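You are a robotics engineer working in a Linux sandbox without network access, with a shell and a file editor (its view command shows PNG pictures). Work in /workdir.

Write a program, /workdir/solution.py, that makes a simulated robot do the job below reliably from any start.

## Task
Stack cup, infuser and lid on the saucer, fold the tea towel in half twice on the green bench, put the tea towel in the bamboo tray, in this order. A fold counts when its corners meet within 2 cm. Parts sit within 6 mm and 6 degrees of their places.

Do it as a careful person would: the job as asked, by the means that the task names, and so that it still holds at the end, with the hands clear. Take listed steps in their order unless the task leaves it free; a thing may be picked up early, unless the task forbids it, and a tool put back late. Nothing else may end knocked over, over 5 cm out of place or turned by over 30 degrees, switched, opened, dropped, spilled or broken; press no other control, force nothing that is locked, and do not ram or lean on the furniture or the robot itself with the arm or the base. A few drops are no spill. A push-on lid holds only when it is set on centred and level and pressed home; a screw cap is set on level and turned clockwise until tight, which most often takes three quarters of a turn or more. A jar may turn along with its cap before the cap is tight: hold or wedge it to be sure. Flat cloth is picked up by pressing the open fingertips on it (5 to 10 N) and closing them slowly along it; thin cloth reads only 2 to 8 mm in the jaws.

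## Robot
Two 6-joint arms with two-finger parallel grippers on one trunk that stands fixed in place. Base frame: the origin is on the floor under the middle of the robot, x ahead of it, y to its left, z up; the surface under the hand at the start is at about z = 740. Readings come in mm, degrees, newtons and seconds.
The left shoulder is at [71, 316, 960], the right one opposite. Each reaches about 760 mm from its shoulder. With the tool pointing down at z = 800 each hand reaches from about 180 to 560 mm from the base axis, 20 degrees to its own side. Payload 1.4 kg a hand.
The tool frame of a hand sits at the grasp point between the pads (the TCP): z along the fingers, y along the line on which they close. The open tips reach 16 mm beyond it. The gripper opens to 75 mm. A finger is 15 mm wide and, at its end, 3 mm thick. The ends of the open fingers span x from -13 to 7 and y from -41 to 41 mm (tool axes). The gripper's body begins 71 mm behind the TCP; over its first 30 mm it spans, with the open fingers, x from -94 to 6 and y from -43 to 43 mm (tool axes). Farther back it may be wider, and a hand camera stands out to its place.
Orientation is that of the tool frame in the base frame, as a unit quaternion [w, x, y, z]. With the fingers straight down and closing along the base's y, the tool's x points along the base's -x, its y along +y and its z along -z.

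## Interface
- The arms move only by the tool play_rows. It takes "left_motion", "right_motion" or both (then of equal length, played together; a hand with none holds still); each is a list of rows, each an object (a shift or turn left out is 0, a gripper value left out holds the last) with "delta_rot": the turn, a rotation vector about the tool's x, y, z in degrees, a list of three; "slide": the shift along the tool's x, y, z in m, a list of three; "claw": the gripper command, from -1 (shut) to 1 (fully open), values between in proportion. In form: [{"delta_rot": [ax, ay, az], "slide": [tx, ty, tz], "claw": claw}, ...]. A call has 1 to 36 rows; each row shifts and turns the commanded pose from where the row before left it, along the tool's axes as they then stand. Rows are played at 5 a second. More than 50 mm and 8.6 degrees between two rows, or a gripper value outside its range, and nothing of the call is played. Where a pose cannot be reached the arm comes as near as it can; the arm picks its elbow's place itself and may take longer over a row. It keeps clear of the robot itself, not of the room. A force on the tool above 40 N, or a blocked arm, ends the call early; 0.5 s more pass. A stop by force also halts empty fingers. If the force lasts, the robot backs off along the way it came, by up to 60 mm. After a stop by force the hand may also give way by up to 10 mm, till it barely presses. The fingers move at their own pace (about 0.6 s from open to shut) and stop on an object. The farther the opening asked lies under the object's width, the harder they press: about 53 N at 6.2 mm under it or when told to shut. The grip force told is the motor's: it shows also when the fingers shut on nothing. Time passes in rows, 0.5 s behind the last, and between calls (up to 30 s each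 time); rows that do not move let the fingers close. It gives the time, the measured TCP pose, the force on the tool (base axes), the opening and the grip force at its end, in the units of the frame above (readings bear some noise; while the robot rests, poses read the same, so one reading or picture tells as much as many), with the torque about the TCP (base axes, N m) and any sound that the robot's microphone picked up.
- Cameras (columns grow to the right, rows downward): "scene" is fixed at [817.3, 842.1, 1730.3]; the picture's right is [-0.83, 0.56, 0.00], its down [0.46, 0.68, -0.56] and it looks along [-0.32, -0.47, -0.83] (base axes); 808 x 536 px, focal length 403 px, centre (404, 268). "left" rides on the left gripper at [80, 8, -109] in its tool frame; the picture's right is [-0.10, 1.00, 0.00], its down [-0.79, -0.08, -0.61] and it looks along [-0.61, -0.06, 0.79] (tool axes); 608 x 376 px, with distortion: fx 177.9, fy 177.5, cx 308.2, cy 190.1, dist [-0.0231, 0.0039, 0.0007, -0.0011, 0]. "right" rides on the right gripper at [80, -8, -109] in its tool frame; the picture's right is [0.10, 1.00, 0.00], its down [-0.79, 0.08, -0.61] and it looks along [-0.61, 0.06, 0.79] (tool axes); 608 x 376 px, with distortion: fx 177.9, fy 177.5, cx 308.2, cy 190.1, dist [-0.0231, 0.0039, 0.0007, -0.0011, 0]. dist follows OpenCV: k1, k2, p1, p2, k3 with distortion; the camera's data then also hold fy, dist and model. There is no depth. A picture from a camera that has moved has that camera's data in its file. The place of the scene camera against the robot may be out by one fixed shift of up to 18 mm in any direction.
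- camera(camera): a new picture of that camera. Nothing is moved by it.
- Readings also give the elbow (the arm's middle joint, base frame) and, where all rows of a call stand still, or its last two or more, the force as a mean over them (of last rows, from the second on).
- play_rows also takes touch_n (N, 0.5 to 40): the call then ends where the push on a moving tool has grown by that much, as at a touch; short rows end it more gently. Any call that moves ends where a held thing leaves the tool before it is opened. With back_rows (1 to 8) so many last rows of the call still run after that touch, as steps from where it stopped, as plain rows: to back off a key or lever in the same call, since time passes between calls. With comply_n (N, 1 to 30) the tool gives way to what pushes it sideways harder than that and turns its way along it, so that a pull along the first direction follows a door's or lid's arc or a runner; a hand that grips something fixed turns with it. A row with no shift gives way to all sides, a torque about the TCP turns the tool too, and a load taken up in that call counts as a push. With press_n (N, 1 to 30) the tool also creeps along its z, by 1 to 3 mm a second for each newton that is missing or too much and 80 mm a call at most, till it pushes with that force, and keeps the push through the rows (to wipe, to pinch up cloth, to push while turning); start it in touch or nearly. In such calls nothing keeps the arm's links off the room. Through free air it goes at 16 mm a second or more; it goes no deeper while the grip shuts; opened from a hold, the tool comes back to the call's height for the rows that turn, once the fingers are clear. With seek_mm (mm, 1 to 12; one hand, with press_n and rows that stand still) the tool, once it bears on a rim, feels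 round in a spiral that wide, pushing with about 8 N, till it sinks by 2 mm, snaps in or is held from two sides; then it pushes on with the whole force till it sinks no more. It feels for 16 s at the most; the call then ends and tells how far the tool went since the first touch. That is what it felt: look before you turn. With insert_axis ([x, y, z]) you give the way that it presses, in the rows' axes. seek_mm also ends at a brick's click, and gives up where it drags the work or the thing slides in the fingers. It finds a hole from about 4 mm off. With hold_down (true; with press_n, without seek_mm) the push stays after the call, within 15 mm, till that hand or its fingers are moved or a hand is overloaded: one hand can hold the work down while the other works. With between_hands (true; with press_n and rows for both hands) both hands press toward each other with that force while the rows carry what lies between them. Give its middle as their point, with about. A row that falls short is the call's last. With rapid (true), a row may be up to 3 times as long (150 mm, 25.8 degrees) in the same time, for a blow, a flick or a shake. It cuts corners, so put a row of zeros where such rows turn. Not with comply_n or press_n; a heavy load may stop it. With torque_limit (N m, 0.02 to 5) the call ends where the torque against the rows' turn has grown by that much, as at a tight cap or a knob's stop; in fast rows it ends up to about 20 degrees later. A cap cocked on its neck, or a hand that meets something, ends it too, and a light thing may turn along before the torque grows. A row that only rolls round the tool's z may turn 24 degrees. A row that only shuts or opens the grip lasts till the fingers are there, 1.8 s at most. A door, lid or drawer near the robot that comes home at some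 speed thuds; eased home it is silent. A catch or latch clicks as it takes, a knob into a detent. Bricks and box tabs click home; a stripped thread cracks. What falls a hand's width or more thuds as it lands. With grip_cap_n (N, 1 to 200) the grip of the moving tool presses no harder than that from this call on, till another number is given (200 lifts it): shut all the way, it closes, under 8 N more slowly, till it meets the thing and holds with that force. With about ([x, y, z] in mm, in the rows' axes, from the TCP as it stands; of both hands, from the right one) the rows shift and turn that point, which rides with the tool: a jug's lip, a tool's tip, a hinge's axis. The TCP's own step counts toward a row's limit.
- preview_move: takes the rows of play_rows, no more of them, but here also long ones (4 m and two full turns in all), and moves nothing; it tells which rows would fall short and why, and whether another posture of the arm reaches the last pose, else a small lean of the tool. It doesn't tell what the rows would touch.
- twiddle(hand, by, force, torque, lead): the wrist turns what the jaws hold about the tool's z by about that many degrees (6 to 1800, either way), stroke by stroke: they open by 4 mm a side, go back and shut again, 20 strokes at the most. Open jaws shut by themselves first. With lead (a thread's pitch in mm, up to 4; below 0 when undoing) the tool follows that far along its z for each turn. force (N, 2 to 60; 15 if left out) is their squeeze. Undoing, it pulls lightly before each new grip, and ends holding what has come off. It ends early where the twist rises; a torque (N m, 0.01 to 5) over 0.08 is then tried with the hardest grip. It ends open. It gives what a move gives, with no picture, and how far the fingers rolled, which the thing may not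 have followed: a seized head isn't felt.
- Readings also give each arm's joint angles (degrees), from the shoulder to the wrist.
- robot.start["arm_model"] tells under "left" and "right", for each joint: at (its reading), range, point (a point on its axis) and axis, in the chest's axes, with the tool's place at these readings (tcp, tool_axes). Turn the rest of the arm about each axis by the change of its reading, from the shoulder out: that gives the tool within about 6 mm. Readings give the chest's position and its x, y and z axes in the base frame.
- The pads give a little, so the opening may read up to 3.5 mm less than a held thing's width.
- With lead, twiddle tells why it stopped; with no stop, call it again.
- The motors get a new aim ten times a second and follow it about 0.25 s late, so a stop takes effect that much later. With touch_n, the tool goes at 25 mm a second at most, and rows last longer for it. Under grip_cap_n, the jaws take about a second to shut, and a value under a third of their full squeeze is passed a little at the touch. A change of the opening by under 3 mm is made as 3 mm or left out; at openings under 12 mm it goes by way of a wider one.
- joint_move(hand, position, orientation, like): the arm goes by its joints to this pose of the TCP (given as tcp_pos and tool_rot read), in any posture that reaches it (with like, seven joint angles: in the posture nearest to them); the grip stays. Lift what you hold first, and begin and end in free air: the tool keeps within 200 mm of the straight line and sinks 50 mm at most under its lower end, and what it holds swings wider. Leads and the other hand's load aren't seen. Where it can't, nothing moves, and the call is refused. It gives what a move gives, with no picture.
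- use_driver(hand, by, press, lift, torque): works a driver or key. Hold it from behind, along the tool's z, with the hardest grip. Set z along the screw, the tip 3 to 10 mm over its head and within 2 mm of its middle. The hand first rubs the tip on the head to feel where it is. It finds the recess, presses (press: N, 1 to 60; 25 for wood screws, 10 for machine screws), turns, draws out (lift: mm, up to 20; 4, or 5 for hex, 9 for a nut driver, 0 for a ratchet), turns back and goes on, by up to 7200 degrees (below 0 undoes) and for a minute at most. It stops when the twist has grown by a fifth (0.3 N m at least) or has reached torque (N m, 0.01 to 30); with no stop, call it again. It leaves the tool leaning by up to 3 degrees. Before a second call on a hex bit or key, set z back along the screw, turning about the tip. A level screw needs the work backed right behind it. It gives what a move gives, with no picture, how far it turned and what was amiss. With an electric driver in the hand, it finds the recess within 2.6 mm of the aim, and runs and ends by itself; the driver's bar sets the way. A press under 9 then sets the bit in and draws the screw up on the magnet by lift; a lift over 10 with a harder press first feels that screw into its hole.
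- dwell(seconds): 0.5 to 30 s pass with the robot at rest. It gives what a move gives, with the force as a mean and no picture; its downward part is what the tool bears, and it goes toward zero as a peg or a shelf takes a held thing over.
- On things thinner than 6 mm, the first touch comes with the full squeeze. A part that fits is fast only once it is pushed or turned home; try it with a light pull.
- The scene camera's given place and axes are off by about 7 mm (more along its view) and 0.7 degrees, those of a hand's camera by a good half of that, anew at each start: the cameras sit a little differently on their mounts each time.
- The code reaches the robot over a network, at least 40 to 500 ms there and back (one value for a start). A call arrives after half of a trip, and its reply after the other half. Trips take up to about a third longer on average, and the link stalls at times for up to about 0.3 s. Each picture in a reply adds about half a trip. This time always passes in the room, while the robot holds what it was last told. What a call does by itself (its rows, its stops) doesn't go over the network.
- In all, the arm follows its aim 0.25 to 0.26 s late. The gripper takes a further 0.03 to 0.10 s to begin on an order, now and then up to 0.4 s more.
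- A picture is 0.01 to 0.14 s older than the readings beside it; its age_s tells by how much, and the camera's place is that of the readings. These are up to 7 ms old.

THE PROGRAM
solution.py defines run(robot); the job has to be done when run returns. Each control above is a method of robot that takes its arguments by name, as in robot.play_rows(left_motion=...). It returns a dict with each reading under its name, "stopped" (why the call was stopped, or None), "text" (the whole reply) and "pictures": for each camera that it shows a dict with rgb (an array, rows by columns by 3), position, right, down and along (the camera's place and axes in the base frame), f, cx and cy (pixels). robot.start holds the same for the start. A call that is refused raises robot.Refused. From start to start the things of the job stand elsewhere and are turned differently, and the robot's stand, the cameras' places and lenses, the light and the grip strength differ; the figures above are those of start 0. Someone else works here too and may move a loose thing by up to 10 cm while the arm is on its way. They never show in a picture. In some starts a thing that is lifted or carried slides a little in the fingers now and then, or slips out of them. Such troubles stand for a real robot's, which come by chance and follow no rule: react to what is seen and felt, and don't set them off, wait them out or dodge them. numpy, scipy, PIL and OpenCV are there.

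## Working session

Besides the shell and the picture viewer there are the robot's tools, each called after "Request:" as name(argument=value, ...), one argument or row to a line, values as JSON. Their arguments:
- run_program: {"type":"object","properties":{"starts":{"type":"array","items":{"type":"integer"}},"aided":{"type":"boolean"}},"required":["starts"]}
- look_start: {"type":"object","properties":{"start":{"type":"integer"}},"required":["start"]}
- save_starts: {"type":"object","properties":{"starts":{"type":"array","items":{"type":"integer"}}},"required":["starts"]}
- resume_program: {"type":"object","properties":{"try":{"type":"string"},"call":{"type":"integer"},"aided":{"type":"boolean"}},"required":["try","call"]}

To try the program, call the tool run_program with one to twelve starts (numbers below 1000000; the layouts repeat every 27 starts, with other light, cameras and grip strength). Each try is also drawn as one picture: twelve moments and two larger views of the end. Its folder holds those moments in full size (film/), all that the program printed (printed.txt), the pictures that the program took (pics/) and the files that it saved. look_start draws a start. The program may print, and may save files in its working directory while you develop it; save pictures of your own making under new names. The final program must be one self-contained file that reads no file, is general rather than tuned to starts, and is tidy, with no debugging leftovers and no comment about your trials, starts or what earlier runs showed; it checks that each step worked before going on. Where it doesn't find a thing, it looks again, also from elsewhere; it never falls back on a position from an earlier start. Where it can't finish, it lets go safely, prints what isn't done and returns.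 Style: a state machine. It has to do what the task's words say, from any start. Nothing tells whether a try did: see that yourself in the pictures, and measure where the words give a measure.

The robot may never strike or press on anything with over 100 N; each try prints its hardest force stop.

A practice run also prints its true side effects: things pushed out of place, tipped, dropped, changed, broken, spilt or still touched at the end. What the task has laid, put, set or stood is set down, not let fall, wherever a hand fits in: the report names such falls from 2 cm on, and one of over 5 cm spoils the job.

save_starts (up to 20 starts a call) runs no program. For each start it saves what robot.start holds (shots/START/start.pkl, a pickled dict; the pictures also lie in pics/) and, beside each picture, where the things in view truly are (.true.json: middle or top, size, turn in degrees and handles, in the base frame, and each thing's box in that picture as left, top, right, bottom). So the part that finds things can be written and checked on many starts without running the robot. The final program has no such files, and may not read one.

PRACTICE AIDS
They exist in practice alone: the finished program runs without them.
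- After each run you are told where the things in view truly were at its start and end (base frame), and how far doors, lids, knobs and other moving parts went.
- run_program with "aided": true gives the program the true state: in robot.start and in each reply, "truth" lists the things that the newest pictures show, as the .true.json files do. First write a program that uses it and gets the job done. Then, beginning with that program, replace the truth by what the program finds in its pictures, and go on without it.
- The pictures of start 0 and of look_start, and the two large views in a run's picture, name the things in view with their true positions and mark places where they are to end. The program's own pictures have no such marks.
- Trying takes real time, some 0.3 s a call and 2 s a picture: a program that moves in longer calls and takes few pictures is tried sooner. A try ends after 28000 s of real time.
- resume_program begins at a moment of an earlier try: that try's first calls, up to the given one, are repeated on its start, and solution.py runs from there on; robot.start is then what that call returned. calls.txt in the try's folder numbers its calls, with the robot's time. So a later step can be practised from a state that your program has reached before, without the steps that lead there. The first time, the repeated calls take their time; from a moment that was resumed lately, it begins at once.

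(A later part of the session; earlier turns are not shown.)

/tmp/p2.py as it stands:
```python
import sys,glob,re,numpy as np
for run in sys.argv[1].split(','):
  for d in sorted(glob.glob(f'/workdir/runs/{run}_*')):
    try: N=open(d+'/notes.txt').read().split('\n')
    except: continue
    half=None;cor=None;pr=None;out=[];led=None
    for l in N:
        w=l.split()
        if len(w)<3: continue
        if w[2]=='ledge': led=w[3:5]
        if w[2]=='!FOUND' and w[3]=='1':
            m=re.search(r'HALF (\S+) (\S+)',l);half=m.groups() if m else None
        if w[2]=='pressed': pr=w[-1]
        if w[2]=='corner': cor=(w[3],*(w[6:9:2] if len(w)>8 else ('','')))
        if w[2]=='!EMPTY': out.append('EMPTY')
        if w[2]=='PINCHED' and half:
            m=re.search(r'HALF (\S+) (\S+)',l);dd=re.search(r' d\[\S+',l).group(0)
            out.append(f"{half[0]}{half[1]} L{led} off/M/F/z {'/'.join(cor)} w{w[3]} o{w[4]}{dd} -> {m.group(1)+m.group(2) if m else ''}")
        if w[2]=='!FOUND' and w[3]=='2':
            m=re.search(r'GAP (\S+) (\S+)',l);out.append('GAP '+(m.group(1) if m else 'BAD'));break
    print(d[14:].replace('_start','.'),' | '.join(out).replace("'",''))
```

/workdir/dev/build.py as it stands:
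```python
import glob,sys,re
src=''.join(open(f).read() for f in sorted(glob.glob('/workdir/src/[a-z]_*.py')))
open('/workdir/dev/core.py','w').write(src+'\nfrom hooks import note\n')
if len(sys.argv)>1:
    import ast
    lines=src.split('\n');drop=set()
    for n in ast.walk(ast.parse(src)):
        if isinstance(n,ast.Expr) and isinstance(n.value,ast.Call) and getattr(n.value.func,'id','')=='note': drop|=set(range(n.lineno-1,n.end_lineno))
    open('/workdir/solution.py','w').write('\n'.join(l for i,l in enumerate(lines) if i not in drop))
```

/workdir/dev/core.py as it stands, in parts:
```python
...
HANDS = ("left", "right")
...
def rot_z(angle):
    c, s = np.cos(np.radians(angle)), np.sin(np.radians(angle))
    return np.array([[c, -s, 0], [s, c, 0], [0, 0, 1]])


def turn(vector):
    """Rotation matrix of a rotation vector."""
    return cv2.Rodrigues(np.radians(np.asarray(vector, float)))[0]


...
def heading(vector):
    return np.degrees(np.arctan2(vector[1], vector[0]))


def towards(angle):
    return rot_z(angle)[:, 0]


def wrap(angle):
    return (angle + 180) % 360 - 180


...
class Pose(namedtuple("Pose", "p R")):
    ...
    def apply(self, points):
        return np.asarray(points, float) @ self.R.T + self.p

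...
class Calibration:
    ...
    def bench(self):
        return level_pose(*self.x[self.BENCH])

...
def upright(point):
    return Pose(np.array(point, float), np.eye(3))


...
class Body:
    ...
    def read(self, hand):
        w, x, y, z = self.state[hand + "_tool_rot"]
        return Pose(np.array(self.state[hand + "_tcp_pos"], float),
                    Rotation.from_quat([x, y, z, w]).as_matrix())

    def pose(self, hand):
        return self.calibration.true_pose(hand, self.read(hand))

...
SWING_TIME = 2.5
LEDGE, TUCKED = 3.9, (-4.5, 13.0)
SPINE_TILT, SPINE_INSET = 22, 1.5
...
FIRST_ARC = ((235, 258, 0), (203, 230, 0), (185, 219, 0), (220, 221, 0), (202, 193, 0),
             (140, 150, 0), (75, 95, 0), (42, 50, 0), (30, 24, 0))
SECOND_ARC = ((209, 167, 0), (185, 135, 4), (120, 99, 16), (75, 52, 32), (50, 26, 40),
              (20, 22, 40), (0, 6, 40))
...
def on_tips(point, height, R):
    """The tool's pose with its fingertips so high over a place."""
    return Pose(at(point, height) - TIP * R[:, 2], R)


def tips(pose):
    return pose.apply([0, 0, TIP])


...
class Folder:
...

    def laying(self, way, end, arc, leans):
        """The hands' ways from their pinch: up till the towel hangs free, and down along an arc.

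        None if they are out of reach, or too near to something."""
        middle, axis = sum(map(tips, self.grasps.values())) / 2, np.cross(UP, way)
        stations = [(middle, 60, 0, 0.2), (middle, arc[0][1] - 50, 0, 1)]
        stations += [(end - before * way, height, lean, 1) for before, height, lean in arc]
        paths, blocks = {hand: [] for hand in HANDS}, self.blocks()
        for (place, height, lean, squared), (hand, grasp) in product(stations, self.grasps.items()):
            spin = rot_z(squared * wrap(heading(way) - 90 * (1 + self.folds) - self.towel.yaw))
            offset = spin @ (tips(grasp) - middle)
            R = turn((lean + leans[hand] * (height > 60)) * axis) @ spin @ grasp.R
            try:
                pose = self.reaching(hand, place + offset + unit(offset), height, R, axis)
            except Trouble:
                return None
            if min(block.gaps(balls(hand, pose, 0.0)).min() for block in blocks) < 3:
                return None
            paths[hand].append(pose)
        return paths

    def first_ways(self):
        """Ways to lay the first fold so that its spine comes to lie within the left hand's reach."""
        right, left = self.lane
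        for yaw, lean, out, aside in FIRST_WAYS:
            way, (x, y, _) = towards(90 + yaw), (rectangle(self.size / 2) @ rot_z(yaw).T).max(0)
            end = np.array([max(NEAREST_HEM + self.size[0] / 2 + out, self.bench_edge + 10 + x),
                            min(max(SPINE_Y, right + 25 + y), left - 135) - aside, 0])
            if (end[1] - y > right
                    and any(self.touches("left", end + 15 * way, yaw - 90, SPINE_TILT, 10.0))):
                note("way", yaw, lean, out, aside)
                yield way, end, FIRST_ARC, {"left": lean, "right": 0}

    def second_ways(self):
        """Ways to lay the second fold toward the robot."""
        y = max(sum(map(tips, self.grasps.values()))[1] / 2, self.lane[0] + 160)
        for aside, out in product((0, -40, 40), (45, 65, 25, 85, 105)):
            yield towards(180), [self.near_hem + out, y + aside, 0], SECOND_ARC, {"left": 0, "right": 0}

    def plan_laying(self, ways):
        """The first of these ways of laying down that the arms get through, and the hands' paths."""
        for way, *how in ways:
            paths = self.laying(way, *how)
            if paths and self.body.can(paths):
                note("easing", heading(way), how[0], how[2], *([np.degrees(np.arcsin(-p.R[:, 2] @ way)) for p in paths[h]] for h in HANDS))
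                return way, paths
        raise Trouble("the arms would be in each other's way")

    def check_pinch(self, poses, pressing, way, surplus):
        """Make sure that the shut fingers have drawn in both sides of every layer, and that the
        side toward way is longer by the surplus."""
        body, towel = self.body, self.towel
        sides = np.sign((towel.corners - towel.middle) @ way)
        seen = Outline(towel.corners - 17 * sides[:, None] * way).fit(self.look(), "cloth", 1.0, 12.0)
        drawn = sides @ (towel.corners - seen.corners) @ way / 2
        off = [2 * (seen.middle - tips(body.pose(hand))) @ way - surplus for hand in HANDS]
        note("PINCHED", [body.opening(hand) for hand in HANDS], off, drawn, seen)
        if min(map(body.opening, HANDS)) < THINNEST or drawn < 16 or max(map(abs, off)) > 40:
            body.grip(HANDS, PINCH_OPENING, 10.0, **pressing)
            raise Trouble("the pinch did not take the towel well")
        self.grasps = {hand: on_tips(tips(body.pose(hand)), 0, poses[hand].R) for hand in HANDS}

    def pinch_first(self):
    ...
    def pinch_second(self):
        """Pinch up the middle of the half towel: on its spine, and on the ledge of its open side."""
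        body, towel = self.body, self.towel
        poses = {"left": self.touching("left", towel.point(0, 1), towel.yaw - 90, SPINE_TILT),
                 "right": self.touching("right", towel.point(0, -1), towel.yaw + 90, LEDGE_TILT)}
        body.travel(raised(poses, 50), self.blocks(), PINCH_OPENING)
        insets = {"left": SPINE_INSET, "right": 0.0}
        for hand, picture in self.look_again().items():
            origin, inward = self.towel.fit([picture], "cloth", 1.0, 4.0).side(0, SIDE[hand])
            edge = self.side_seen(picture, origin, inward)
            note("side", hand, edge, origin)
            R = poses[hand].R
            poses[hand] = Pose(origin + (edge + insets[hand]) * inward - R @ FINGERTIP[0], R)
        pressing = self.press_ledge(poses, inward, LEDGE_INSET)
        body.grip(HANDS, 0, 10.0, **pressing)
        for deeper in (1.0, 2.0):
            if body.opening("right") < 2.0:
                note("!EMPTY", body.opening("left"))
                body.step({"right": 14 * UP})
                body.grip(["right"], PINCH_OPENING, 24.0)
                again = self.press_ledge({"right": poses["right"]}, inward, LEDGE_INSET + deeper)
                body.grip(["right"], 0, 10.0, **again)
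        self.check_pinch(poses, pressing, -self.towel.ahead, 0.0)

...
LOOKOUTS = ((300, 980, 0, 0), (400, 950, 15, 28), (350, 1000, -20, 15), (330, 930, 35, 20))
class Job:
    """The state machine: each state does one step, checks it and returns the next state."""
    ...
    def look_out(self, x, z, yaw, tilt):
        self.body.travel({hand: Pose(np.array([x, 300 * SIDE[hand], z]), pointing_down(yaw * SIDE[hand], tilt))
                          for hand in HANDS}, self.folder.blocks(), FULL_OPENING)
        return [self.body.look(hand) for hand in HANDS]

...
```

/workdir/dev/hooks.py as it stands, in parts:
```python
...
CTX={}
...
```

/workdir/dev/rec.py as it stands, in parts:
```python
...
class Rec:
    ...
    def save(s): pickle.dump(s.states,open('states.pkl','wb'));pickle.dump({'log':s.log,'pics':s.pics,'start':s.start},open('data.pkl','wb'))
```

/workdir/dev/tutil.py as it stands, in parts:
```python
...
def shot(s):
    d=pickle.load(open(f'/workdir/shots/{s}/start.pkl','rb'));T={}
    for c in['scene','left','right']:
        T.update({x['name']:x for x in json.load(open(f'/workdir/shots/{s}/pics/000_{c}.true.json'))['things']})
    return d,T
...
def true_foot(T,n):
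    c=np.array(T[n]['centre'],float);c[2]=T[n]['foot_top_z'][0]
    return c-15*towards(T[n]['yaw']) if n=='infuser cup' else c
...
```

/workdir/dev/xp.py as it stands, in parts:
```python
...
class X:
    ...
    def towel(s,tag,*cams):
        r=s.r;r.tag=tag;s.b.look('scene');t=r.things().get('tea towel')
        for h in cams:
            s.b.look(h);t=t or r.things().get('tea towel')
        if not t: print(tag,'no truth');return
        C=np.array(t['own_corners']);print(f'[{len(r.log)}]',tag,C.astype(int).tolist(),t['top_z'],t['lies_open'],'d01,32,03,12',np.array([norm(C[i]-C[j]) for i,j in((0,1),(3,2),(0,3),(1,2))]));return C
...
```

View /tmp/a.png

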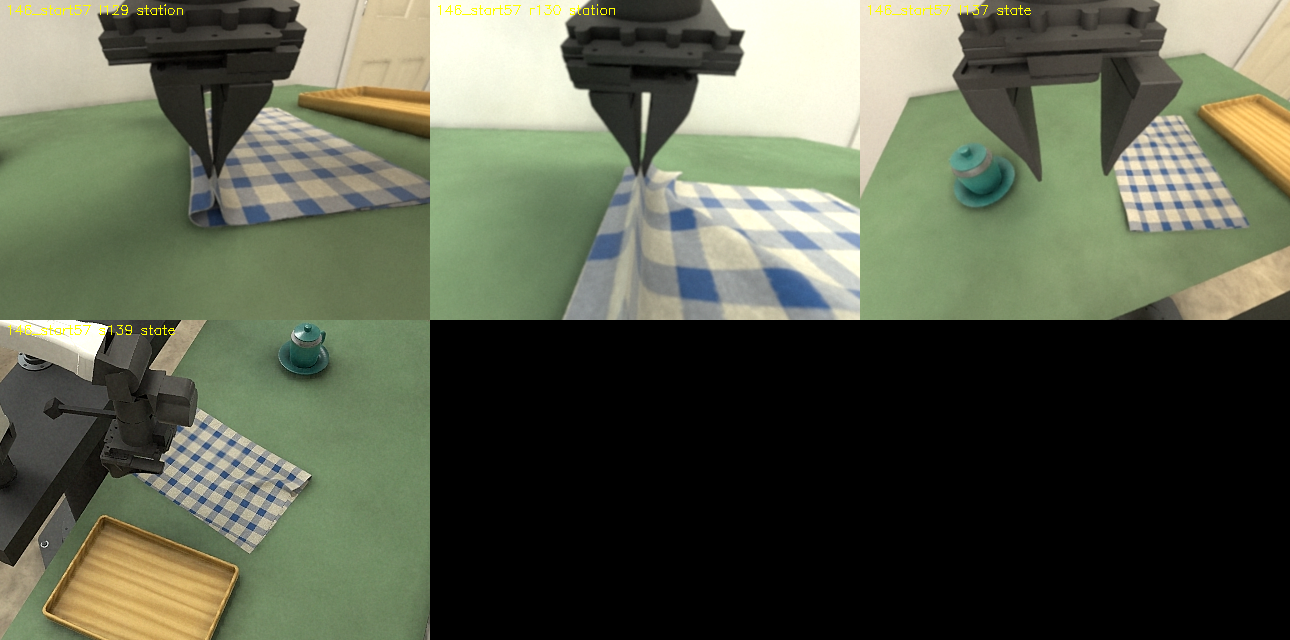

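```bash
cd /workdir; cat > /tmp/ed.py <<'E'
def sub(f,a,b,n=1):
    f='/workdir/'+f;s=open(f).read();assert s.count(a)==n,(f,a,s.count(a));open(f,'w').write(s.replace(a,b))
g='src/g_towel.py';h='src/h_job.py'
E
python3 - <<'E'
exec(open('/tmp/ed.py').read())
sub(g,'LEDGE, TUCKED = 3.9, (-4.5, 13.0)','LEDGE, TUCKED = 4.8, (-6.0, 7.0)\nSECOND_SKEW, LEDGE_ROLL = 0.0, 0.4')
sub(g,'def laying(self, way, end, arc, leans):','def laying(self, way, end, yaw, arc, leans):')
sub(g,'spin = rot_z(squared * wrap(heading(way) - 90 * (1 + self.folds) - self.towel.yaw))','spin = rot_z(squared * (yaw - self.towel.yaw))')
sub(g,'towards(90 + yaw), (rect','towards(89 + yaw), (rect')
sub(g,'yield way, end, FIRST_ARC,','yield way, end, yaw, FIRST_ARC,')
sub(g,'''            yield towards(180), [self.near_hem + out, y + aside, 0], SECOND_ARC, {"left": 0, "right": 0}''','''            end = [self.near_hem + out, y + aside, 0]
            yield towards(180 + SECOND_SKEW), end, 0, SECOND_ARC, {"left": 0, "right": 0}''')
sub(g,'how[0], how[2],','how[0], how[3],')
sub(g,'''        self.grasps = {hand: on_tips(tips(body.pose(hand)), 0, poses[hand].R) for hand in HANDS}
''','''        self.towel = seen
        self.grasps = {hand: on_tips(tips(body.pose(hand)), 0, poses[hand].R) for hand in HANDS}
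''')
sub(g,'''            R = poses[hand].R
''','''            R = turn(-LEDGE_ROLL * (hand == "right") * inward) @ poses[hand].R
''')
E
cat > dev/full.py <<'E'
import sys;sys.path.insert(0,'/workdir/dev')
from core import *
import core,hooks,traceback,os
from rec import Rec
def run(robot):
    r=Rec(robot);hooks.CTX.update(rec=r,peek=['scene'] if robot.start.get('truth') else None,mute=True);job=Job(r);b=r.body=job.body;s=job.stacker;r.cap=520
    hooks.CTX['objects']=[job.body,job.stacker,job.folder]
    try:
        n=int(os.getcwd().split('start')[-1]);A=eval(open('/workdir/dev/variants.txt').read());V={**A.get('all',{}),**A.get(n,{})}
        print('VARIANT',V.pop('name',''));hooks.CTX['stop']=V.pop('STOP',None);cloth=V.pop('CLOTH',0);r.cap=V.pop('CAP',520)
        for k,v in V.items(): assert hasattr(core,k),k;setattr(core,k,v)
        if cloth:
            from tutil import shot,true_foot,NAMES
            T=shot(n%27)[1]
            for n,k in NAMES.items(): s.where[getattr(core,k)]=upright(b.calibration.bench.apply(true_foot(T,n)-T['green bench']['top']))
            s.handle=T['infuser cup']['yaw'];s.stacked=4;job.done.add(STACKING)
            job.look_out(*LOOKOUTS[1]);job.run(job.find_towel)
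        else: job.run(job.find_parts)
    except TimeoutError: print('CAP')
    except Exception: traceback.print_exc(file=sys.stdout)
    r.save()
E
python3 dev/build.py; python3 - <<'E'
V={'all':dict(CLOTH=1,STOP=2,CAP=200),57:dict(CLOTH=0,STOP=1,CAP=240,name='relay')}
for s in (81,84,87,104): V[s]=dict(name='s0',SECOND_SKEW=0)
for s in (82,88,94,100): V[s]=dict(name='s3',SECOND_SKEW=3)
for s in (83,89,99): V[s]=dict(name='s6',SECOND_SKEW=6)
open('/workdir/dev/variants.txt','w').write(repr(V))
E
```

```text
(no output)
```

Request:
run_program(
  starts=[57,81,84,87,104,82,88,94,100,83,89,99],
  aided=true,
)

```text
start 57: the program ran to its end; ended at 200 s after 186 calls; force stops 0; side effects: none; picture: runs/147_start57/film.png
truly, at the start (base frame, mm): saucer middle [475.0, 334.0, 748.0], turned -93.0 degrees; infuser cup middle [268.0, 405.0, 776.0], turned 66.0 degrees; steel infuser middle [715.0, 350.0, 769.0], turned -149.0 degrees; cup lid middle [452.0, 471.0, 755.0], turned 133.0 degrees; tea towel middle [471.0, 16.0, 741.0], its own corners [[325.0, -216.0, 741.0], [636.0, -207.0, 741.0], [619.0, 250.0, 741.0], [305.0, 238.0, 743.0]], 99% lying open; green bench top [545.0, 0.0, 740.0], turned -90.0 degrees; linen tray top [395.0, -370.0, 745.0], turned -90.0 degrees; bamboo tray middle [395.0, -370.0, 755.0], turned -90.0 degrees
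truly, at the end (base frame, mm): saucer middle [475.0, 334.0, 748.0], turned -93.0 degrees; infuser cup middle [483.0, 346.0, 781.0], turned 55.0 degrees; steel infuser middle [474.0, 333.0, 802.0], turned -164.0 degrees; cup lid middle [474.0, 333.0, 840.0], turned 115.0 degrees; tea towel middle [422.0, -55.0, 742.0], its own corners [[244.0, -114.0, 743.0], [548.0, -197.0, 743.0], [544.0, -208.0, 741.0], [239.0, -122.0, 741.0]], 51% lying open; green bench top [545.0, 0.0, 740.0], turned -90.0 degrees; linen tray top [395.0, -370.0, 745.0], turned -90.0 degrees; bamboo tray middle [395.0, -370.0, 755.0], turned -90.0 degrees
VARIANT relay
CAP

start 81: the program ran to its end; ended at 146 s after 129 calls; force stops 0; side effects: none; picture: runs/147_start81/film.png
truly, at the start (base frame, mm): saucer middle [477.0, 398.0, 748.0], turned -87.0 degrees; infuser cup middle [308.0, 425.0, 776.0], turned 109.0 degrees; steel infuser middle [432.0, 558.0, 769.0], turned 110.0 degrees; cup lid middle [693.0, 327.0, 755.0], turned -67.0 degrees; tea towel middle [421.0, 46.0, 741.0], its own corners [[256.0, -173.0, 741.0], [566.0, -190.0, 741.0], [589.0, 267.0, 741.0], [275.0, 281.0, 743.0]], 99% lying open; green bench top [595.0, 50.0, 740.0], turned -90.0 degrees; linen tray top [445.0, -320.0, 745.0], turned -90.0 degrees; bamboo tray middle [445.0, -320.0, 755.0], turned -90.0 degrees
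truly, at the end (base frame, mm): saucer middle [477.0, 398.0, 748.0], turned -87.0 degrees; infuser cup middle [308.0, 425.0, 776.0], turned 109.0 degrees; steel infuser middle [432.0, 558.0, 769.0], turned 110.0 degrees; cup lid middle [693.0, 327.0, 755.0], turned -67.0 degrees; tea towel middle [416.0, -10.0, 744.0], its own corners [[478.0, -115.0, 741.0], [492.0, -116.0, 745.0], [497.0, -122.0, 742.0], [495.0, -119.0, 741.0]], 27% lying open; green bench top [595.0, 50.0, 740.0], turned -90.0 degrees; linen tray top [445.0, -320.0, 745.0], turned -90.0 degrees; bamboo tray middle [445.0, -320.0, 755.0], turned -90.0 degrees
VARIANT s0
CAP

start 84: the program ran to its end; ended at 180 s after 142 calls; force stops 0; side effects: none; picture: runs/147_start84/film.png
truly, at the start (base frame, mm): saucer middle [475.0, 334.0, 748.0], turned -93.0 degrees; infuser cup middle [268.0, 405.0, 776.0], turned 66.0 degrees; steel infuser middle [715.0, 350.0, 769.0], turned -149.0 degrees; cup lid middle [452.0, 471.0, 755.0], turned 133.0 degrees; tea towel middle [471.0, 16.0, 741.0], its own corners [[325.0, -216.0, 741.0], [636.0, -207.0, 741.0], [619.0, 250.0, 741.0], [305.0, 238.0, 743.0]], 99% lying open; green bench top [545.0, 0.0, 740.0], turned -90.0 degrees; linen tray top [395.0, -370.0, 745.0], turned -90.0 degrees; bamboo tray middle [395.0, -370.0, 755.0], turned -90.0 degrees
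truly, at the end (base frame, mm): saucer middle [475.0, 334.0, 748.0], turned -93.0 degrees; infuser cup middle [268.0, 405.0, 776.0], turned 66.0 degrees; steel infuser middle [715.0, 350.0, 769.0], turned -149.0 degrees; cup lid middle [452.0, 471.0, 755.0], turned 133.0 degrees; tea towel middle [416.0, -46.0, 744.0], its own corners [[488.0, -147.0, 741.0], [497.0, -151.0, 746.0], [497.0, -155.0, 744.0], [496.0, -154.0, 743.0]], 26% lying open; green bench top [545.0, 0.0, 740.0], turned -90.0 degrees; linen tray top [395.0, -370.0, 745.0], turned -90.0 degrees; bamboo tray middle [395.0, -370.0, 755.0], turned -90.0 degrees
VARIANT s0
CAP

start 87: the program ran to its end; ended at 201 s after 150 calls; force stops 0; side effects: tea towel is still touched; picture: runs/147_start87/film.png
truly, at the start (base frame, mm): saucer middle [333.0, 410.0, 748.0], turned 154.0 degrees; infuser cup middle [327.0, 246.0, 776.0], turned -26.0 degrees; steel infuser middle [656.0, 260.0, 769.0], turned 69.0 degrees; cup lid middle [629.0, 418.0, 755.0], turned 18.0 degrees; tea towel middle [429.0, -55.0, 741.0], its own corners [[280.0, -285.0, 741.0], [591.0, -280.0, 741.0], [580.0, 177.0, 741.0], [267.0, 169.0, 743.0]], 98% lying open; green bench top [545.0, -50.0, 740.0], turned -90.0 degrees; linen tray top [395.0, -420.0, 745.0], turned -90.0 degrees
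truly, at the end (base frame, mm): saucer middle [333.0, 410.0, 748.0], turned 154.0 degrees; infuser cup middle [327.0, 246.0, 776.0], turned -26.0 degrees; steel infuser middle [656.0, 260.0, 769.0], turned 69.0 degrees; cup lid middle [629.0, 418.0, 755.0], turned 18.0 degrees; tea towel middle [411.0, -56.0, 744.0], its own corners [[479.0, -160.0, 741.0], [487.0, -162.0, 746.0], [491.0, -168.0, 744.0], [489.0, -166.0, 742.0]], 26% lying open; green bench top [545.0, -50.0, 740.0], turned -90.0 degrees; bamboo tray middle [395.0, -420.0, 755.0], turned -90.0 degrees
VARIANT s0
CAP

start 104: the program ran to its end; ended at 159 s after 143 calls; force stops 0; side effects: none; picture: runs/147_start104/film.png
truly, at the start (base frame, mm): saucer middle [557.0, 174.0, 748.0], turned -101.0 degrees; infuser cup middle [374.0, 231.0, 776.0], turned -69.0 degrees; steel infuser middle [737.0, 51.0, 769.0], turned -79.0 degrees; cup lid middle [531.0, 325.0, 755.0], turned 115.0 degrees; tea towel middle [510.0, -145.0, 741.0], its own corners [[355.0, -372.0, 741.0], [666.0, -374.0, 741.0], [667.0, 84.0, 741.0], [353.0, 83.0, 743.0]], 100% lying open; green bench top [645.0, -150.0, 740.0], turned -90.0 degrees; linen tray top [495.0, -520.0, 745.0], turned -90.0 degrees
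truly, at the end (base frame, mm): saucer middle [557.0, 174.0, 748.0], turned -101.0 degrees; infuser cup middle [374.0, 231.0, 776.0], turned -69.0 degrees; steel infuser middle [737.0, 51.0, 769.0], turned -79.0 degrees; cup lid middle [531.0, 325.0, 755.0], turned 115.0 degrees; tea towel middle [451.0, -114.0, 747.0], its own corners [[523.0, -208.0, 741.0], [532.0, -216.0, 745.0], [532.0, -232.0, 741.0], [531.0, -216.0, 741.0]], 26% lying open; green bench top [645.0, -150.0, 740.0], turned -90.0 degrees; linen tray top [495.0, -520.0, 745.0], turned -90.0 degrees; bamboo tray middle [495.0, -520.0, 755.0], turned -90.0 degrees
VARIANT s0
CAP

start 82: the program ran to its end; ended at 134 s after 148 calls; force stops 0; side effects: none; picture: runs/147_start82/film.png
truly, at the start (base frame, mm): saucer middle [372.0, 409.0, 748.0], turned 120.0 degrees; infuser cup middle [217.0, 299.0, 776.0], turned 70.0 degrees; steel infuser middle [336.0, 251.0, 769.0], turned 128.0 degrees; cup lid middle [661.0, 382.0, 755.0], turned 94.0 degrees; tea towel middle [337.0, -52.0, 741.0], its own corners [[176.0, -274.0, 741.0], [487.0, -285.0, 741.0], [500.0, 172.0, 741.0], [186.0, 180.0, 743.0]], 99% lying open; green bench top [495.0, -50.0, 740.0], turned -90.0 degrees; linen tray top [345.0, -420.0, 745.0], turned -90.0 degrees
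truly, at the end (base frame, mm): saucer middle [372.0, 409.0, 748.0], turned 120.0 degrees; infuser cup middle [217.0, 299.0, 776.0], turned 70.0 degrees; steel infuser middle [336.0, 251.0, 769.0], turned 128.0 degrees; cup lid middle [661.0, 382.0, 755.0], turned 94.0 degrees; tea towel middle [418.0, -45.0, 744.0], its own corners [[486.0, -150.0, 741.0], [492.0, -153.0, 746.0], [495.0, -158.0, 744.0], [494.0, -157.0, 743.0]], 25% lying open; green bench top [495.0, -50.0, 740.0], turned -90.0 degrees; linen tray top [345.0, -420.0, 745.0], turned -90.0 degrees; bamboo tray middle [345.0, -420.0, 755.0], turned -90.0 degrees
VARIANT s3
CAP

start 88: the program ran to its end; ended at 145 s after 120 calls; force stops 0; side effects: none; picture: runs/147_start88/film.png
truly, at the start (base frame, mm): saucer middle [441.0, 368.0, 748.0], turned -89.0 degrees; infuser cup middle [276.0, 360.0, 776.0], turned -112.0 degrees; steel infuser middle [682.0, 299.0, 769.0], turned -16.0 degrees; cup lid middle [537.0, 513.0, 755.0], turned 176.0 degrees; tea towel middle [452.0, 55.0, 741.0], its own corners [[325.0, -188.0, 741.0], [633.0, -154.0, 741.0], [582.0, 300.0, 741.0], [270.0, 263.0, 743.0]], 99% lying open; green bench top [545.0, 50.0, 740.0], turned -90.0 degrees; linen tray top [395.0, -320.0, 745.0], turned -90.0 degrees; bamboo tray middle [395.0, -320.0, 755.0], turned -90.0 degrees
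truly, at the end (base frame, mm): saucer middle [441.0, 368.0, 748.0], turned -89.0 degrees; infuser cup middle [276.0, 360.0, 776.0], turned -112.0 degrees; steel infuser middle [682.0, 299.0, 769.0], turned -16.0 degrees; cup lid middle [537.0, 513.0, 755.0], turned 176.0 degrees; tea towel middle [420.0, -15.0, 745.0], its own corners [[488.0, -119.0, 741.0], [493.0, -124.0, 746.0], [500.0, -127.0, 744.0], [498.0, -123.0, 742.0]], 26% lying open; green bench top [545.0, 50.0, 740.0], turned -90.0 degrees; linen tray top [395.0, -320.0, 745.0], turned -90.0 degrees; bamboo tray middle [395.0, -320.0, 755.0], turned -90.0 degrees
VARIANT s3
CAP

start 94: the program ran to its end; ended at 126 s after 132 calls; force stops 0; side effects: none; picture: runs/147_start94/film.png
truly, at the start (base frame, mm): saucer middle [356.0, 435.0, 748.0], turned 92.0 degrees; infuser cup middle [320.0, 268.0, 776.0], turned -38.0 degrees; steel infuser middle [668.0, 305.0, 769.0], turned 46.0 degrees; cup lid middle [548.0, 328.0, 755.0], turned 97.0 degrees; tea towel middle [490.0, -48.0, 741.0], its own corners [[363.0, -291.0, 741.0], [672.0, -257.0, 741.0], [619.0, 198.0, 741.0], [307.0, 160.0, 743.0]], 99% lying open; green bench top [595.0, -50.0, 740.0], turned -90.0 degrees; linen tray top [445.0, -420.0, 745.0], turned -90.0 degrees
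truly, at the end (base frame, mm): saucer middle [356.0, 435.0, 748.0], turned 92.0 degrees; infuser cup middle [320.0, 268.0, 776.0], turned -38.0 degrees; steel infuser middle [668.0, 305.0, 769.0], turned 46.0 degrees; cup lid middle [548.0, 328.0, 755.0], turned 97.0 degrees; tea towel middle [414.0, -50.0, 745.0], its own corners [[485.0, -150.0, 741.0], [492.0, -156.0, 746.0], [493.0, -162.0, 745.0], [490.0, -160.0, 743.0]], 26% lying open; green bench top [595.0, -50.0, 740.0], turned -90.0 degrees; linen tray top [445.0, -420.0, 745.0], turned -90.0 degrees; bamboo tray middle [445.0, -420.0, 755.0], turned -90.0 degrees
VARIANT s3
CAP

start 100: the program ran to its end; ended at 145 s after 139 calls; force stops 0; side effects: none; picture: runs/147_start100/film.png
truly, at the start (base frame, mm): saucer middle [400.0, 442.0, 748.0], turned -153.0 degrees; infuser cup middle [330.0, 254.0, 776.0], turned 37.0 degrees; steel infuser middle [613.0, 257.0, 769.0], turned 174.0 degrees; cup lid middle [542.0, 420.0, 755.0], turned -47.0 degrees; tea towel middle [376.0, -59.0, 741.0], its own corners [[215.0, -281.0, 741.0], [526.0, -292.0, 741.0], [539.0, 165.0, 741.0], [225.0, 173.0, 743.0]], 98% lying open; green bench top [545.0, -50.0, 740.0], turned -90.0 degrees; linen tray top [395.0, -420.0, 745.0], turned -90.0 degrees
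truly, at the end (base frame, mm): saucer middle [400.0, 442.0, 748.0], turned -153.0 degrees; infuser cup middle [330.0, 254.0, 776.0], turned 37.0 degrees; steel infuser middle [613.0, 257.0, 769.0], turned 174.0 degrees; cup lid middle [542.0, 420.0, 755.0], turned -47.0 degrees; tea towel middle [415.0, -48.0, 743.0], its own corners [[482.0, -153.0, 741.0], [491.0, -156.0, 746.0], [496.0, -159.0, 743.0], [494.0, -156.0, 742.0]], 26% lying open; green bench top [545.0, -50.0, 740.0], turned -90.0 degrees; linen tray top [395.0, -420.0, 745.0], turned -90.0 degrees; bamboo tray middle [395.0, -420.0, 755.0], turned -90.0 degrees
VARIANT s3
CAP

start 83: the program ran to its end; ended at 129 s after 121 calls; force stops 0; side effects: none; picture: runs/147_start83/film.png
truly, at the start (base frame, mm): saucer middle [454.0, 390.0, 748.0], turned -82.0 degrees; infuser cup middle [258.0, 361.0, 776.0], turned -133.0 degrees; steel infuser middle [590.0, 336.0, 769.0], turned 100.0 degrees; cup lid middle [391.0, 543.0, 755.0], turned -126.0 degrees; tea towel middle [424.0, 60.0, 741.0], its own corners [[269.0, -166.0, 741.0], [579.0, -169.0, 741.0], [582.0, 288.0, 741.0], [268.0, 288.0, 743.0]], 98% lying open; green bench top [545.0, 50.0, 740.0], turned -90.0 degrees; linen tray top [395.0, -320.0, 745.0], turned -90.0 degrees; bamboo tray middle [395.0, -320.0, 755.0], turned -90.0 degrees
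truly, at the end (base frame, mm): saucer middle [454.0, 390.0, 748.0], turned -82.0 degrees; infuser cup middle [258.0, 361.0, 776.0], turned -133.0 degrees; steel infuser middle [590.0, 336.0, 769.0], turned 100.0 degrees; cup lid middle [391.0, 543.0, 755.0], turned -126.0 degrees; tea towel middle [410.0, -10.0, 745.0], its own corners [[482.0, -109.0, 741.0], [487.0, -115.0, 746.0], [493.0, -121.0, 744.0], [492.0, -119.0, 742.0]], 26% lying open; green bench top [545.0, 50.0, 740.0], turned -90.0 degrees; linen tray top [395.0, -320.0, 745.0], turned -90.0 degrees; bamboo tray middle [395.0, -320.0, 755.0], turned -90.0 degrees
VARIANT s6
CAP

start 89: the program ran to its end; ended at 143 s after 158 calls; force stops 0; side effects: none; picture: runs/147_start89/film.png
truly, at the start (base frame, mm): saucer middle [486.0, 256.0, 748.0], turned -90.0 degrees; infuser cup middle [264.0, 371.0, 776.0], turned -104.0 degrees; steel infuser middle [743.0, 234.0, 769.0], turned 163.0 degrees; cup lid middle [476.0, 386.0, 755.0], turned -95.0 degrees; tea towel middle [397.0, -30.0, 741.0], its own corners [[229.0, -247.0, 741.0], [539.0, -268.0, 741.0], [567.0, 189.0, 741.0], [254.0, 207.0, 743.0]], 99% lying open; green bench top [545.0, -50.0, 740.0], turned -90.0 degrees; linen tray top [395.0, -420.0, 745.0], turned -90.0 degrees; bamboo tray middle [395.0, -420.0, 755.0], turned -90.0 degrees
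truly, at the end (base frame, mm): saucer middle [486.0, 256.0, 748.0], turned -90.0 degrees; infuser cup middle [264.0, 371.0, 776.0], turned -104.0 degrees; steel infuser middle [743.0, 234.0, 769.0], turned 163.0 degrees; cup lid middle [476.0, 386.0, 755.0], turned -95.0 degrees; tea towel middle [416.0, -42.0, 743.0], its own corners [[481.0, -148.0, 741.0], [487.0, -153.0, 746.0], [492.0, -155.0, 744.0], [491.0, -152.0, 742.0]], 27% lying open; green bench top [545.0, -50.0, 740.0], turned -90.0 degrees; linen tray top [395.0, -420.0, 745.0], turned -90.0 degrees; bamboo tray middle [395.0, -420.0, 755.0], turned -90.0 degrees
VARIANT s6
CAP

start 99: the program ran to its end; ended at 180 s after 143 calls; force stops 0; side effects: none; picture: runs/147_start99/film.png
truly, at the start (base frame, mm): saucer middle [483.0, 215.0, 748.0], turned 9.0 degrees; infuser cup middle [241.0, 248.0, 776.0], turned -17.0 degrees; steel infuser middle [700.0, 361.0, 769.0], turned -157.0 degrees; cup lid middle [716.0, 233.0, 755.0], turned 120.0 degrees; tea towel middle [397.0, -108.0, 741.0], its own corners [[253.0, -341.0, 741.0], [563.0, -330.0, 741.0], [544.0, 128.0, 741.0], [230.0, 113.0, 743.0]], 99% lying open; green bench top [545.0, -100.0, 740.0], turned -90.0 degrees; linen tray top [395.0, -470.0, 745.0], turned -90.0 degrees; bamboo tray middle [395.0, -470.0, 755.0], turned -90.0 degrees
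truly, at the end (base frame, mm): saucer middle [483.0, 215.0, 748.0], turned 9.0 degrees; infuser cup middle [241.0, 248.0, 776.0], turned -17.0 degrees; steel infuser middle [700.0, 361.0, 769.0], turned -157.0 degrees; cup lid middle [716.0, 233.0, 755.0], turned 120.0 degrees; tea towel middle [415.0, -78.0, 748.0], its own corners [[460.0, -149.0, 741.0], [486.0, -175.0, 744.0], [494.0, -202.0, 741.0], [489.0, -182.0, 741.0]], 27% lying open; linen tray top [395.0, -470.0, 745.0], turned -90.0 degrees; bamboo tray middle [395.0, -470.0, 755.0], turned -90.0 degrees
VARIANT s6
check_fold: the towel does not lie folded
CAP
```

```bash
cd /workdir; python3 /tmp/p3.py 147; python3 /tmp/p4.py 147;python3 /tmp/p5.py 147; python3 /tmp/p2.py 147; grep -l TUCKED runs/147*/notes.txt; grep -E 'ledge|TUCK|FOUND 1' runs/147_start57/notes.txt | cut -c1-150
```

```text
  gap   x03   x12   x23   y03   y12   y23    oL    oR    wL    wR    hL    hR    hx    pN    pF   PxN   PxF  dyaw  yaw1  yaw2   top    st
 12.4  -8.0  -3.0   1.0   8.0   5.0  -1.0   6.1  -1.3   4.1   4.4   3.7   4.1  -1.0  10.0   7.0   0.0   1.0  -0.4 -21.0   0.4   755  82.0
 12.4  -7.0   1.0   1.0   7.0   4.0  -1.0  -5.8   9.4   2.7   3.1   2.7   2.7  -3.0   6.0   9.0  -2.0   8.0   2.7 -17.1   3.8   760  84.0
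 13.4 -10.0  -5.0   1.0   4.0   2.0  -3.0   0.6  -1.4   4.0   4.8   3.5   4.8   0.0   8.0   9.0  -6.0   3.0   0.6 -26.8  -0.3   756  89.0
 14.7 -10.0  -7.0   2.0   4.0   3.0  -4.0   8.2  -0.4   4.3   4.3   3.9   4.3  -2.0   8.0   6.0  -7.0  -2.0  -0.1 -14.8   1.5   767  88.0
 15.0  -5.0  -1.0   3.0  10.0   6.0  -2.0  -3.3   2.0   4.4   3.5   3.7   3.0   3.0   6.0   9.0  -1.0   4.0   1.1 -15.4  -1.2   762  94.0
 15.4 -12.0  -5.0   2.0   3.0   3.0  -3.0  -2.8   6.1   4.3   4.6   3.8   4.6  -1.0   7.0   7.0  -2.0  -1.0   1.6 -15.4   0.5   755   100
 16.6 -11.0  -7.0   1.0  10.0   6.0  -2.0  -2.7   4.0   2.9   3.2   1.9   3.2   3.0   7.0  10.0  -2.0   6.0   1.0 -15.7   3.8   770  83.0
 20.3 -18.0  -6.0   2.0   4.0   6.0  -3.0  -2.0   6.5   2.8   6.2   2.5   6.2   4.0   6.0  10.0  -3.0   4.0   1.5 -15.0   0.1   765  81.0
gap x03:-0.82 x12:-0.55 x23:0.39 y12:0.49 y23:-0.45 wL:-0.36 wR:0.57 hL:-0.46 hR:0.59 hx:0.77 pN:-0.49 pF:0.45 yaw1:0.51 top:0.55
x03 gap:-0.82 x12:0.67 y03:0.58 y23:0.50 wL:0.40 wR:-0.80 hL:0.38 hR:-0.85 hx:-0.40
x12 gap:-0.55 x03:0.67 y03:0.38 y23:0.73 oL:-0.44 wR:-0.47 hR:-0.58 PxN:0.51 PxF:0.49 dyaw:0.47 top:-0.43
x23 gap:0.39 y23:-0.38 wL:0.45 hL:0.40 hx:0.38 pN:-0.45 yaw1:0.56 yaw2:-0.59 st:0.55
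[ 1.500e+01 -1.010e+01 -4.100e+00  1.600e+00  6.200e+00  4.400e+00
 -2.400e+00 -2.000e-01  3.100e+00  3.700e+00  4.300e+00  3.200e+00
  4.100e+00  4.000e-01  7.200e+00  8.400e+00 -2.900e+00  2.900e+00
  1.000e+00 -1.770e+01  1.100e+00  7.612e+02  8.760e+01]
    L0  Lroll     L1 Ldrift     R0  Rroll     R1 Rdrift     oL     oR     ML     MR     wL     wR     st
  0.01  -0.16   0.68   4.35   0.37   0.01   1.80   6.93   2.20   7.80  -0.20  -0.00   3.80   4.10     87
  0.11   0.11   0.21   1.60   0.34   0.37   0.86   3.50  -2.80   6.10   0.08  -0.15   4.30   4.60    100
 -0.48  -0.56   0.03   4.18   0.59   0.37   0.88   3.29  -2.70   4.00  -0.36   0.11   2.90   3.20     83
  0.01   0.08   0.33   1.26   0.64   0.39   0.77   2.54  -3.30   2.00   0.22  -0.12   4.40   3.50     94
  0.26   0.04   0.20  -0.09   0.31   0.44  -0.03  -1.08   6.10  -1.30   0.17  -0.15   4.10   4.40     82
  0.16  -0.62  -1.01  -1.21   0.42   0.44   1.24   5.16 -12.50 -10.10   0.44  -0.22   1.60   3.40    104
 -0.02  -0.18   0.24   1.70   0.53   0.44   0.82   2.36  -2.00   6.50  -0.02  -0.02   2.80   6.20     81
  0.22   0.11   0.33   1.31   0.53   0.53   0.18  -1.01   0.60  -1.40   0.27   0.14   4.00   4.80     89
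  0.19   0.04   0.25   1.41   0.45   0.54  -0.03  -1.06   8.20  -0.40   0.18   0.31   4.30   4.30     88
  0.81   0.81   0.73   0.08   0.43   0.59   1.95   6.84  -5.80   9.40   0.03  -0.15   2.70   3.10     84
  0.15   0.22   0.22   0.00   0.54   1.06   2.53   7.35  -3.60  13.30  -0.00  -0.23   2.60   2.60     99
[ 1.50e-01  4.00e-02  2.40e-01  1.31e+00  4.50e-01  4.40e-01  8.60e-01
  3.29e+00 -2.70e+00  4.00e+00  8.00e-02 -1.20e-01  3.80e+00  4.10e+00
  8.80e+01]
Lroll L0:0.79 L1:0.70 Rroll:0.39 oR:0.53
Ldrift L0:-0.63 L1:0.44 Rroll:-0.59 oL:0.34 oR:0.34 ML:-0.79 MR:0.53 wL:0.33 st:-0.43
Rroll L0:0.30 Lroll:0.39 Ldrift:-0.59 R0:0.31 wL:-0.32 wR:-0.37
Rdrift R1:0.97 oL:-0.62 oR:0.52 ML:-0.35 MR:-0.58 wL:-0.58 wR:-0.54 st:0.34
   hx pF-pN  dyaw  yaw0    oL    oR    l0    r0     n   way   res  lean  top0  top1    st
 -7.0  43.0   0.9   2.5   3.3  -0.9   9.4  15.2   3.0 -16.0  -1.7   0.0   744   765  99.0
 -3.5  -2.0   1.6   6.7   9.0 -10.8   1.7   9.1   8.0 -16.0   1.2   0.0   752   754  88.0
 -3.5   3.0   1.4   1.1   2.2   1.1   5.3  10.5   9.0 -16.0  -0.1   0.0   743   754  87.0
 -3.5   3.0   1.9   1.8   8.3  -5.2   1.1   4.4  11.0 -16.0  -1.1   0.0   752   767  84.0
 -2.5   0.0   1.3  -2.1   4.8  -0.7   1.2   3.3   9.0 -16.0   0.6   0.0   743   752   100
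 -2.0  -3.0   0.9  -1.6   3.6  -1.3   1.3   2.4  10.0 -22.0   1.0   0.0   743   753  82.0
  0.0   1.0   1.3  -3.4   2.6  -3.4  -3.0  -3.2   9.0 -28.0   1.2   0.0   743   754  89.0
  0.5   7.0   1.0  -0.2   4.3  -8.1   0.7   1.5   7.0 -22.0   0.1  12.0   743   755   104
  1.5   3.0   0.9   6.9   0.2  -2.6   1.1   1.5   9.0 -16.0   0.6   0.0   743   754  94.0
  2.0   3.0   1.2   1.9   4.7  -0.5  -2.2  -3.2   9.0 -16.0   0.5   0.0   752   755  57.0
  3.0   4.0   1.1  -2.7   1.9  -2.1  -2.2  -4.1   9.0 -16.0   1.0   0.0   743   754  81.0
hx pF-pN:-0.52 dyaw:-0.26 oL:-0.40 l0:-0.83 r0:-0.91 n:0.44 res:0.62 top1:-0.54 st:-0.38
pF-pN hx:-0.52 dyaw:-0.35 l0:0.72 r0:0.58 n:-0.89 res:-0.76 top1:0.62 st:0.31
[-1.400e+00  5.600e+00  1.200e+00  1.000e+00  4.100e+00 -3.100e+00
  1.300e+00  3.400e+00  8.500e+00 -1.820e+01  3.000e-01  1.100e+00
  7.455e+02  7.561e+02  8.770e+01]
147.100 [-1,7,1][-4,7,2] L[4.56, 5.80] off/M/F/z 0.40/-0.15/10.90 w[4.3,4.6] o[-2.8,6.1] d[297,290] -> [-2,7,1][-1,7,2] | GAP 15.4
147.104 [2,2,2][-1,9,2] L[1.77, 7.90] off/M/F/z 0.52/-0.22/9.20 w[1.6,3.4] o[-12.5,-10.1] d[298,295] -> [0,7,2][6,11,1] | GAP 25.6
147.57 
147.81 [4,6,2][2,10,1] L[4.39, 6.80] off/M/F/z -0.49/-0.02/11.60 w[2.8,6.2] o[-2.0,6.5] d[299,291] -> [-3,9,1][4,11,1] | GAP 20.3
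147.82 [-1,10,2][-3,7,2] L[6.77, 7.30] off/M/F/z 0.81/-0.15/7.70 w[4.1,4.4] o[6.1,-1.3] d[298,289] -> [0,9,2][1,9,2] | GAP 12.4
147.83 [3,7,2][-1,10,2] L[5.82, 7.11] off/M/F/z -0.37/0.11/10.60 w[2.9,3.2] o[-2.7,4.0] d[295,291] -> [-2,9,1][6,13,1] | GAP 16.6
147.84 EMPTY | [-3,6,1][-4,9,2] L[4.17, 8.23] off/M/F/z -0.78/-0.15/9.60 w[2.7,3.1] o[-5.8,9.4] d[299,297] -> [-2,6,1][8,14,1] | GAP 12.4
147.87 [-3,6,1][-4,9,2] L[4.32, 6.44] off/M/F/z -0.87/-0.00/9.80 w[3.8,4.1] o[2.2,7.8] d[290,294] -> [-3,6,1][-2,9,2]
147.88 [-2,8,1][-5,6,2] L[4.70, 5.22] off/M/F/z 0.14/0.31/11.30 w[4.3,4.3] o[8.2,-0.4] d[292,294] -> [-7,10,2][-2,7,2] | GAP 14.7
147.89 [0,8,2][0,9,2] L[5.37, 7.21] off/M/F/z -0.62/0.14/8.50 w[4.0,4.8] o[0.6,-1.4] d[298,292] -> [-6,9,1][3,10,1] | GAP 13.4
147.94 [3,6,2][0,9,2] L[4.65, 7.16] off/M/F/z 0.30/-0.12/11.30 w[4.4,3.5] o[-3.3,2.0] d[294,288] -> [-1,9,1][4,11,2] | GAP 15.0
147.99 EMPTY | [-9,-33,2][-5,10,2] L[12.07, 14.90] off/M/F/z -0.44/-0.23/11.60 w[2.6,2.6] o[-3.6,13.3] d[310,295] -> [-12,-33,1][5,34,1] | GAP 63.0
runs/147_start87/notes.txt
runs/147_start88/notes.txt
runs/147_start99/notes.txt
[144 167] ledge -2.24 -3.19 [319.2,45.6,763.1] [562.1,-23.1,764.5]
[148 170] ledge -2.56 -2.85 [318.7,48.6,763.4] [562.1,-20.7,759.6]
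[152 173] ledge -1.90 -0.83 [320.0,51.1,764.3] [564.0,-17.0,764.4]
[156 176] ledge -0.55 -0.20 [320.7,54.8,763.9] [563.9,-16.0,762.4]
[160 178] ledge 0.95 1.77 [321.4,58.8,762.9] [565.0,-11.4,764.7]
[164 181] ledge 1.41 2.10 [322.5,59.6,763.8] [566.1,-8.7,764.5]
[168 184] ledge 1.30 3.73 [323.1,63.3,764.1] [566.8,-4.3,765.3]
[172 187] ledge 3.80 4.69 [324.1,65.7,764.1] [566.7,-3.1,761.3]
[176 190] ledge 6.54 9.19 [324.6,68.2,764.2] [568.4,-0.7,761.8]
[185 199] !FOUND 1 [420,-50] yaw -15.4 d[317,317] w[228,232] || HALF [3,9,2] [1,12,2] yaw -15.5 at [[237,-118,741],[542,-204,741]] top 755.0
```

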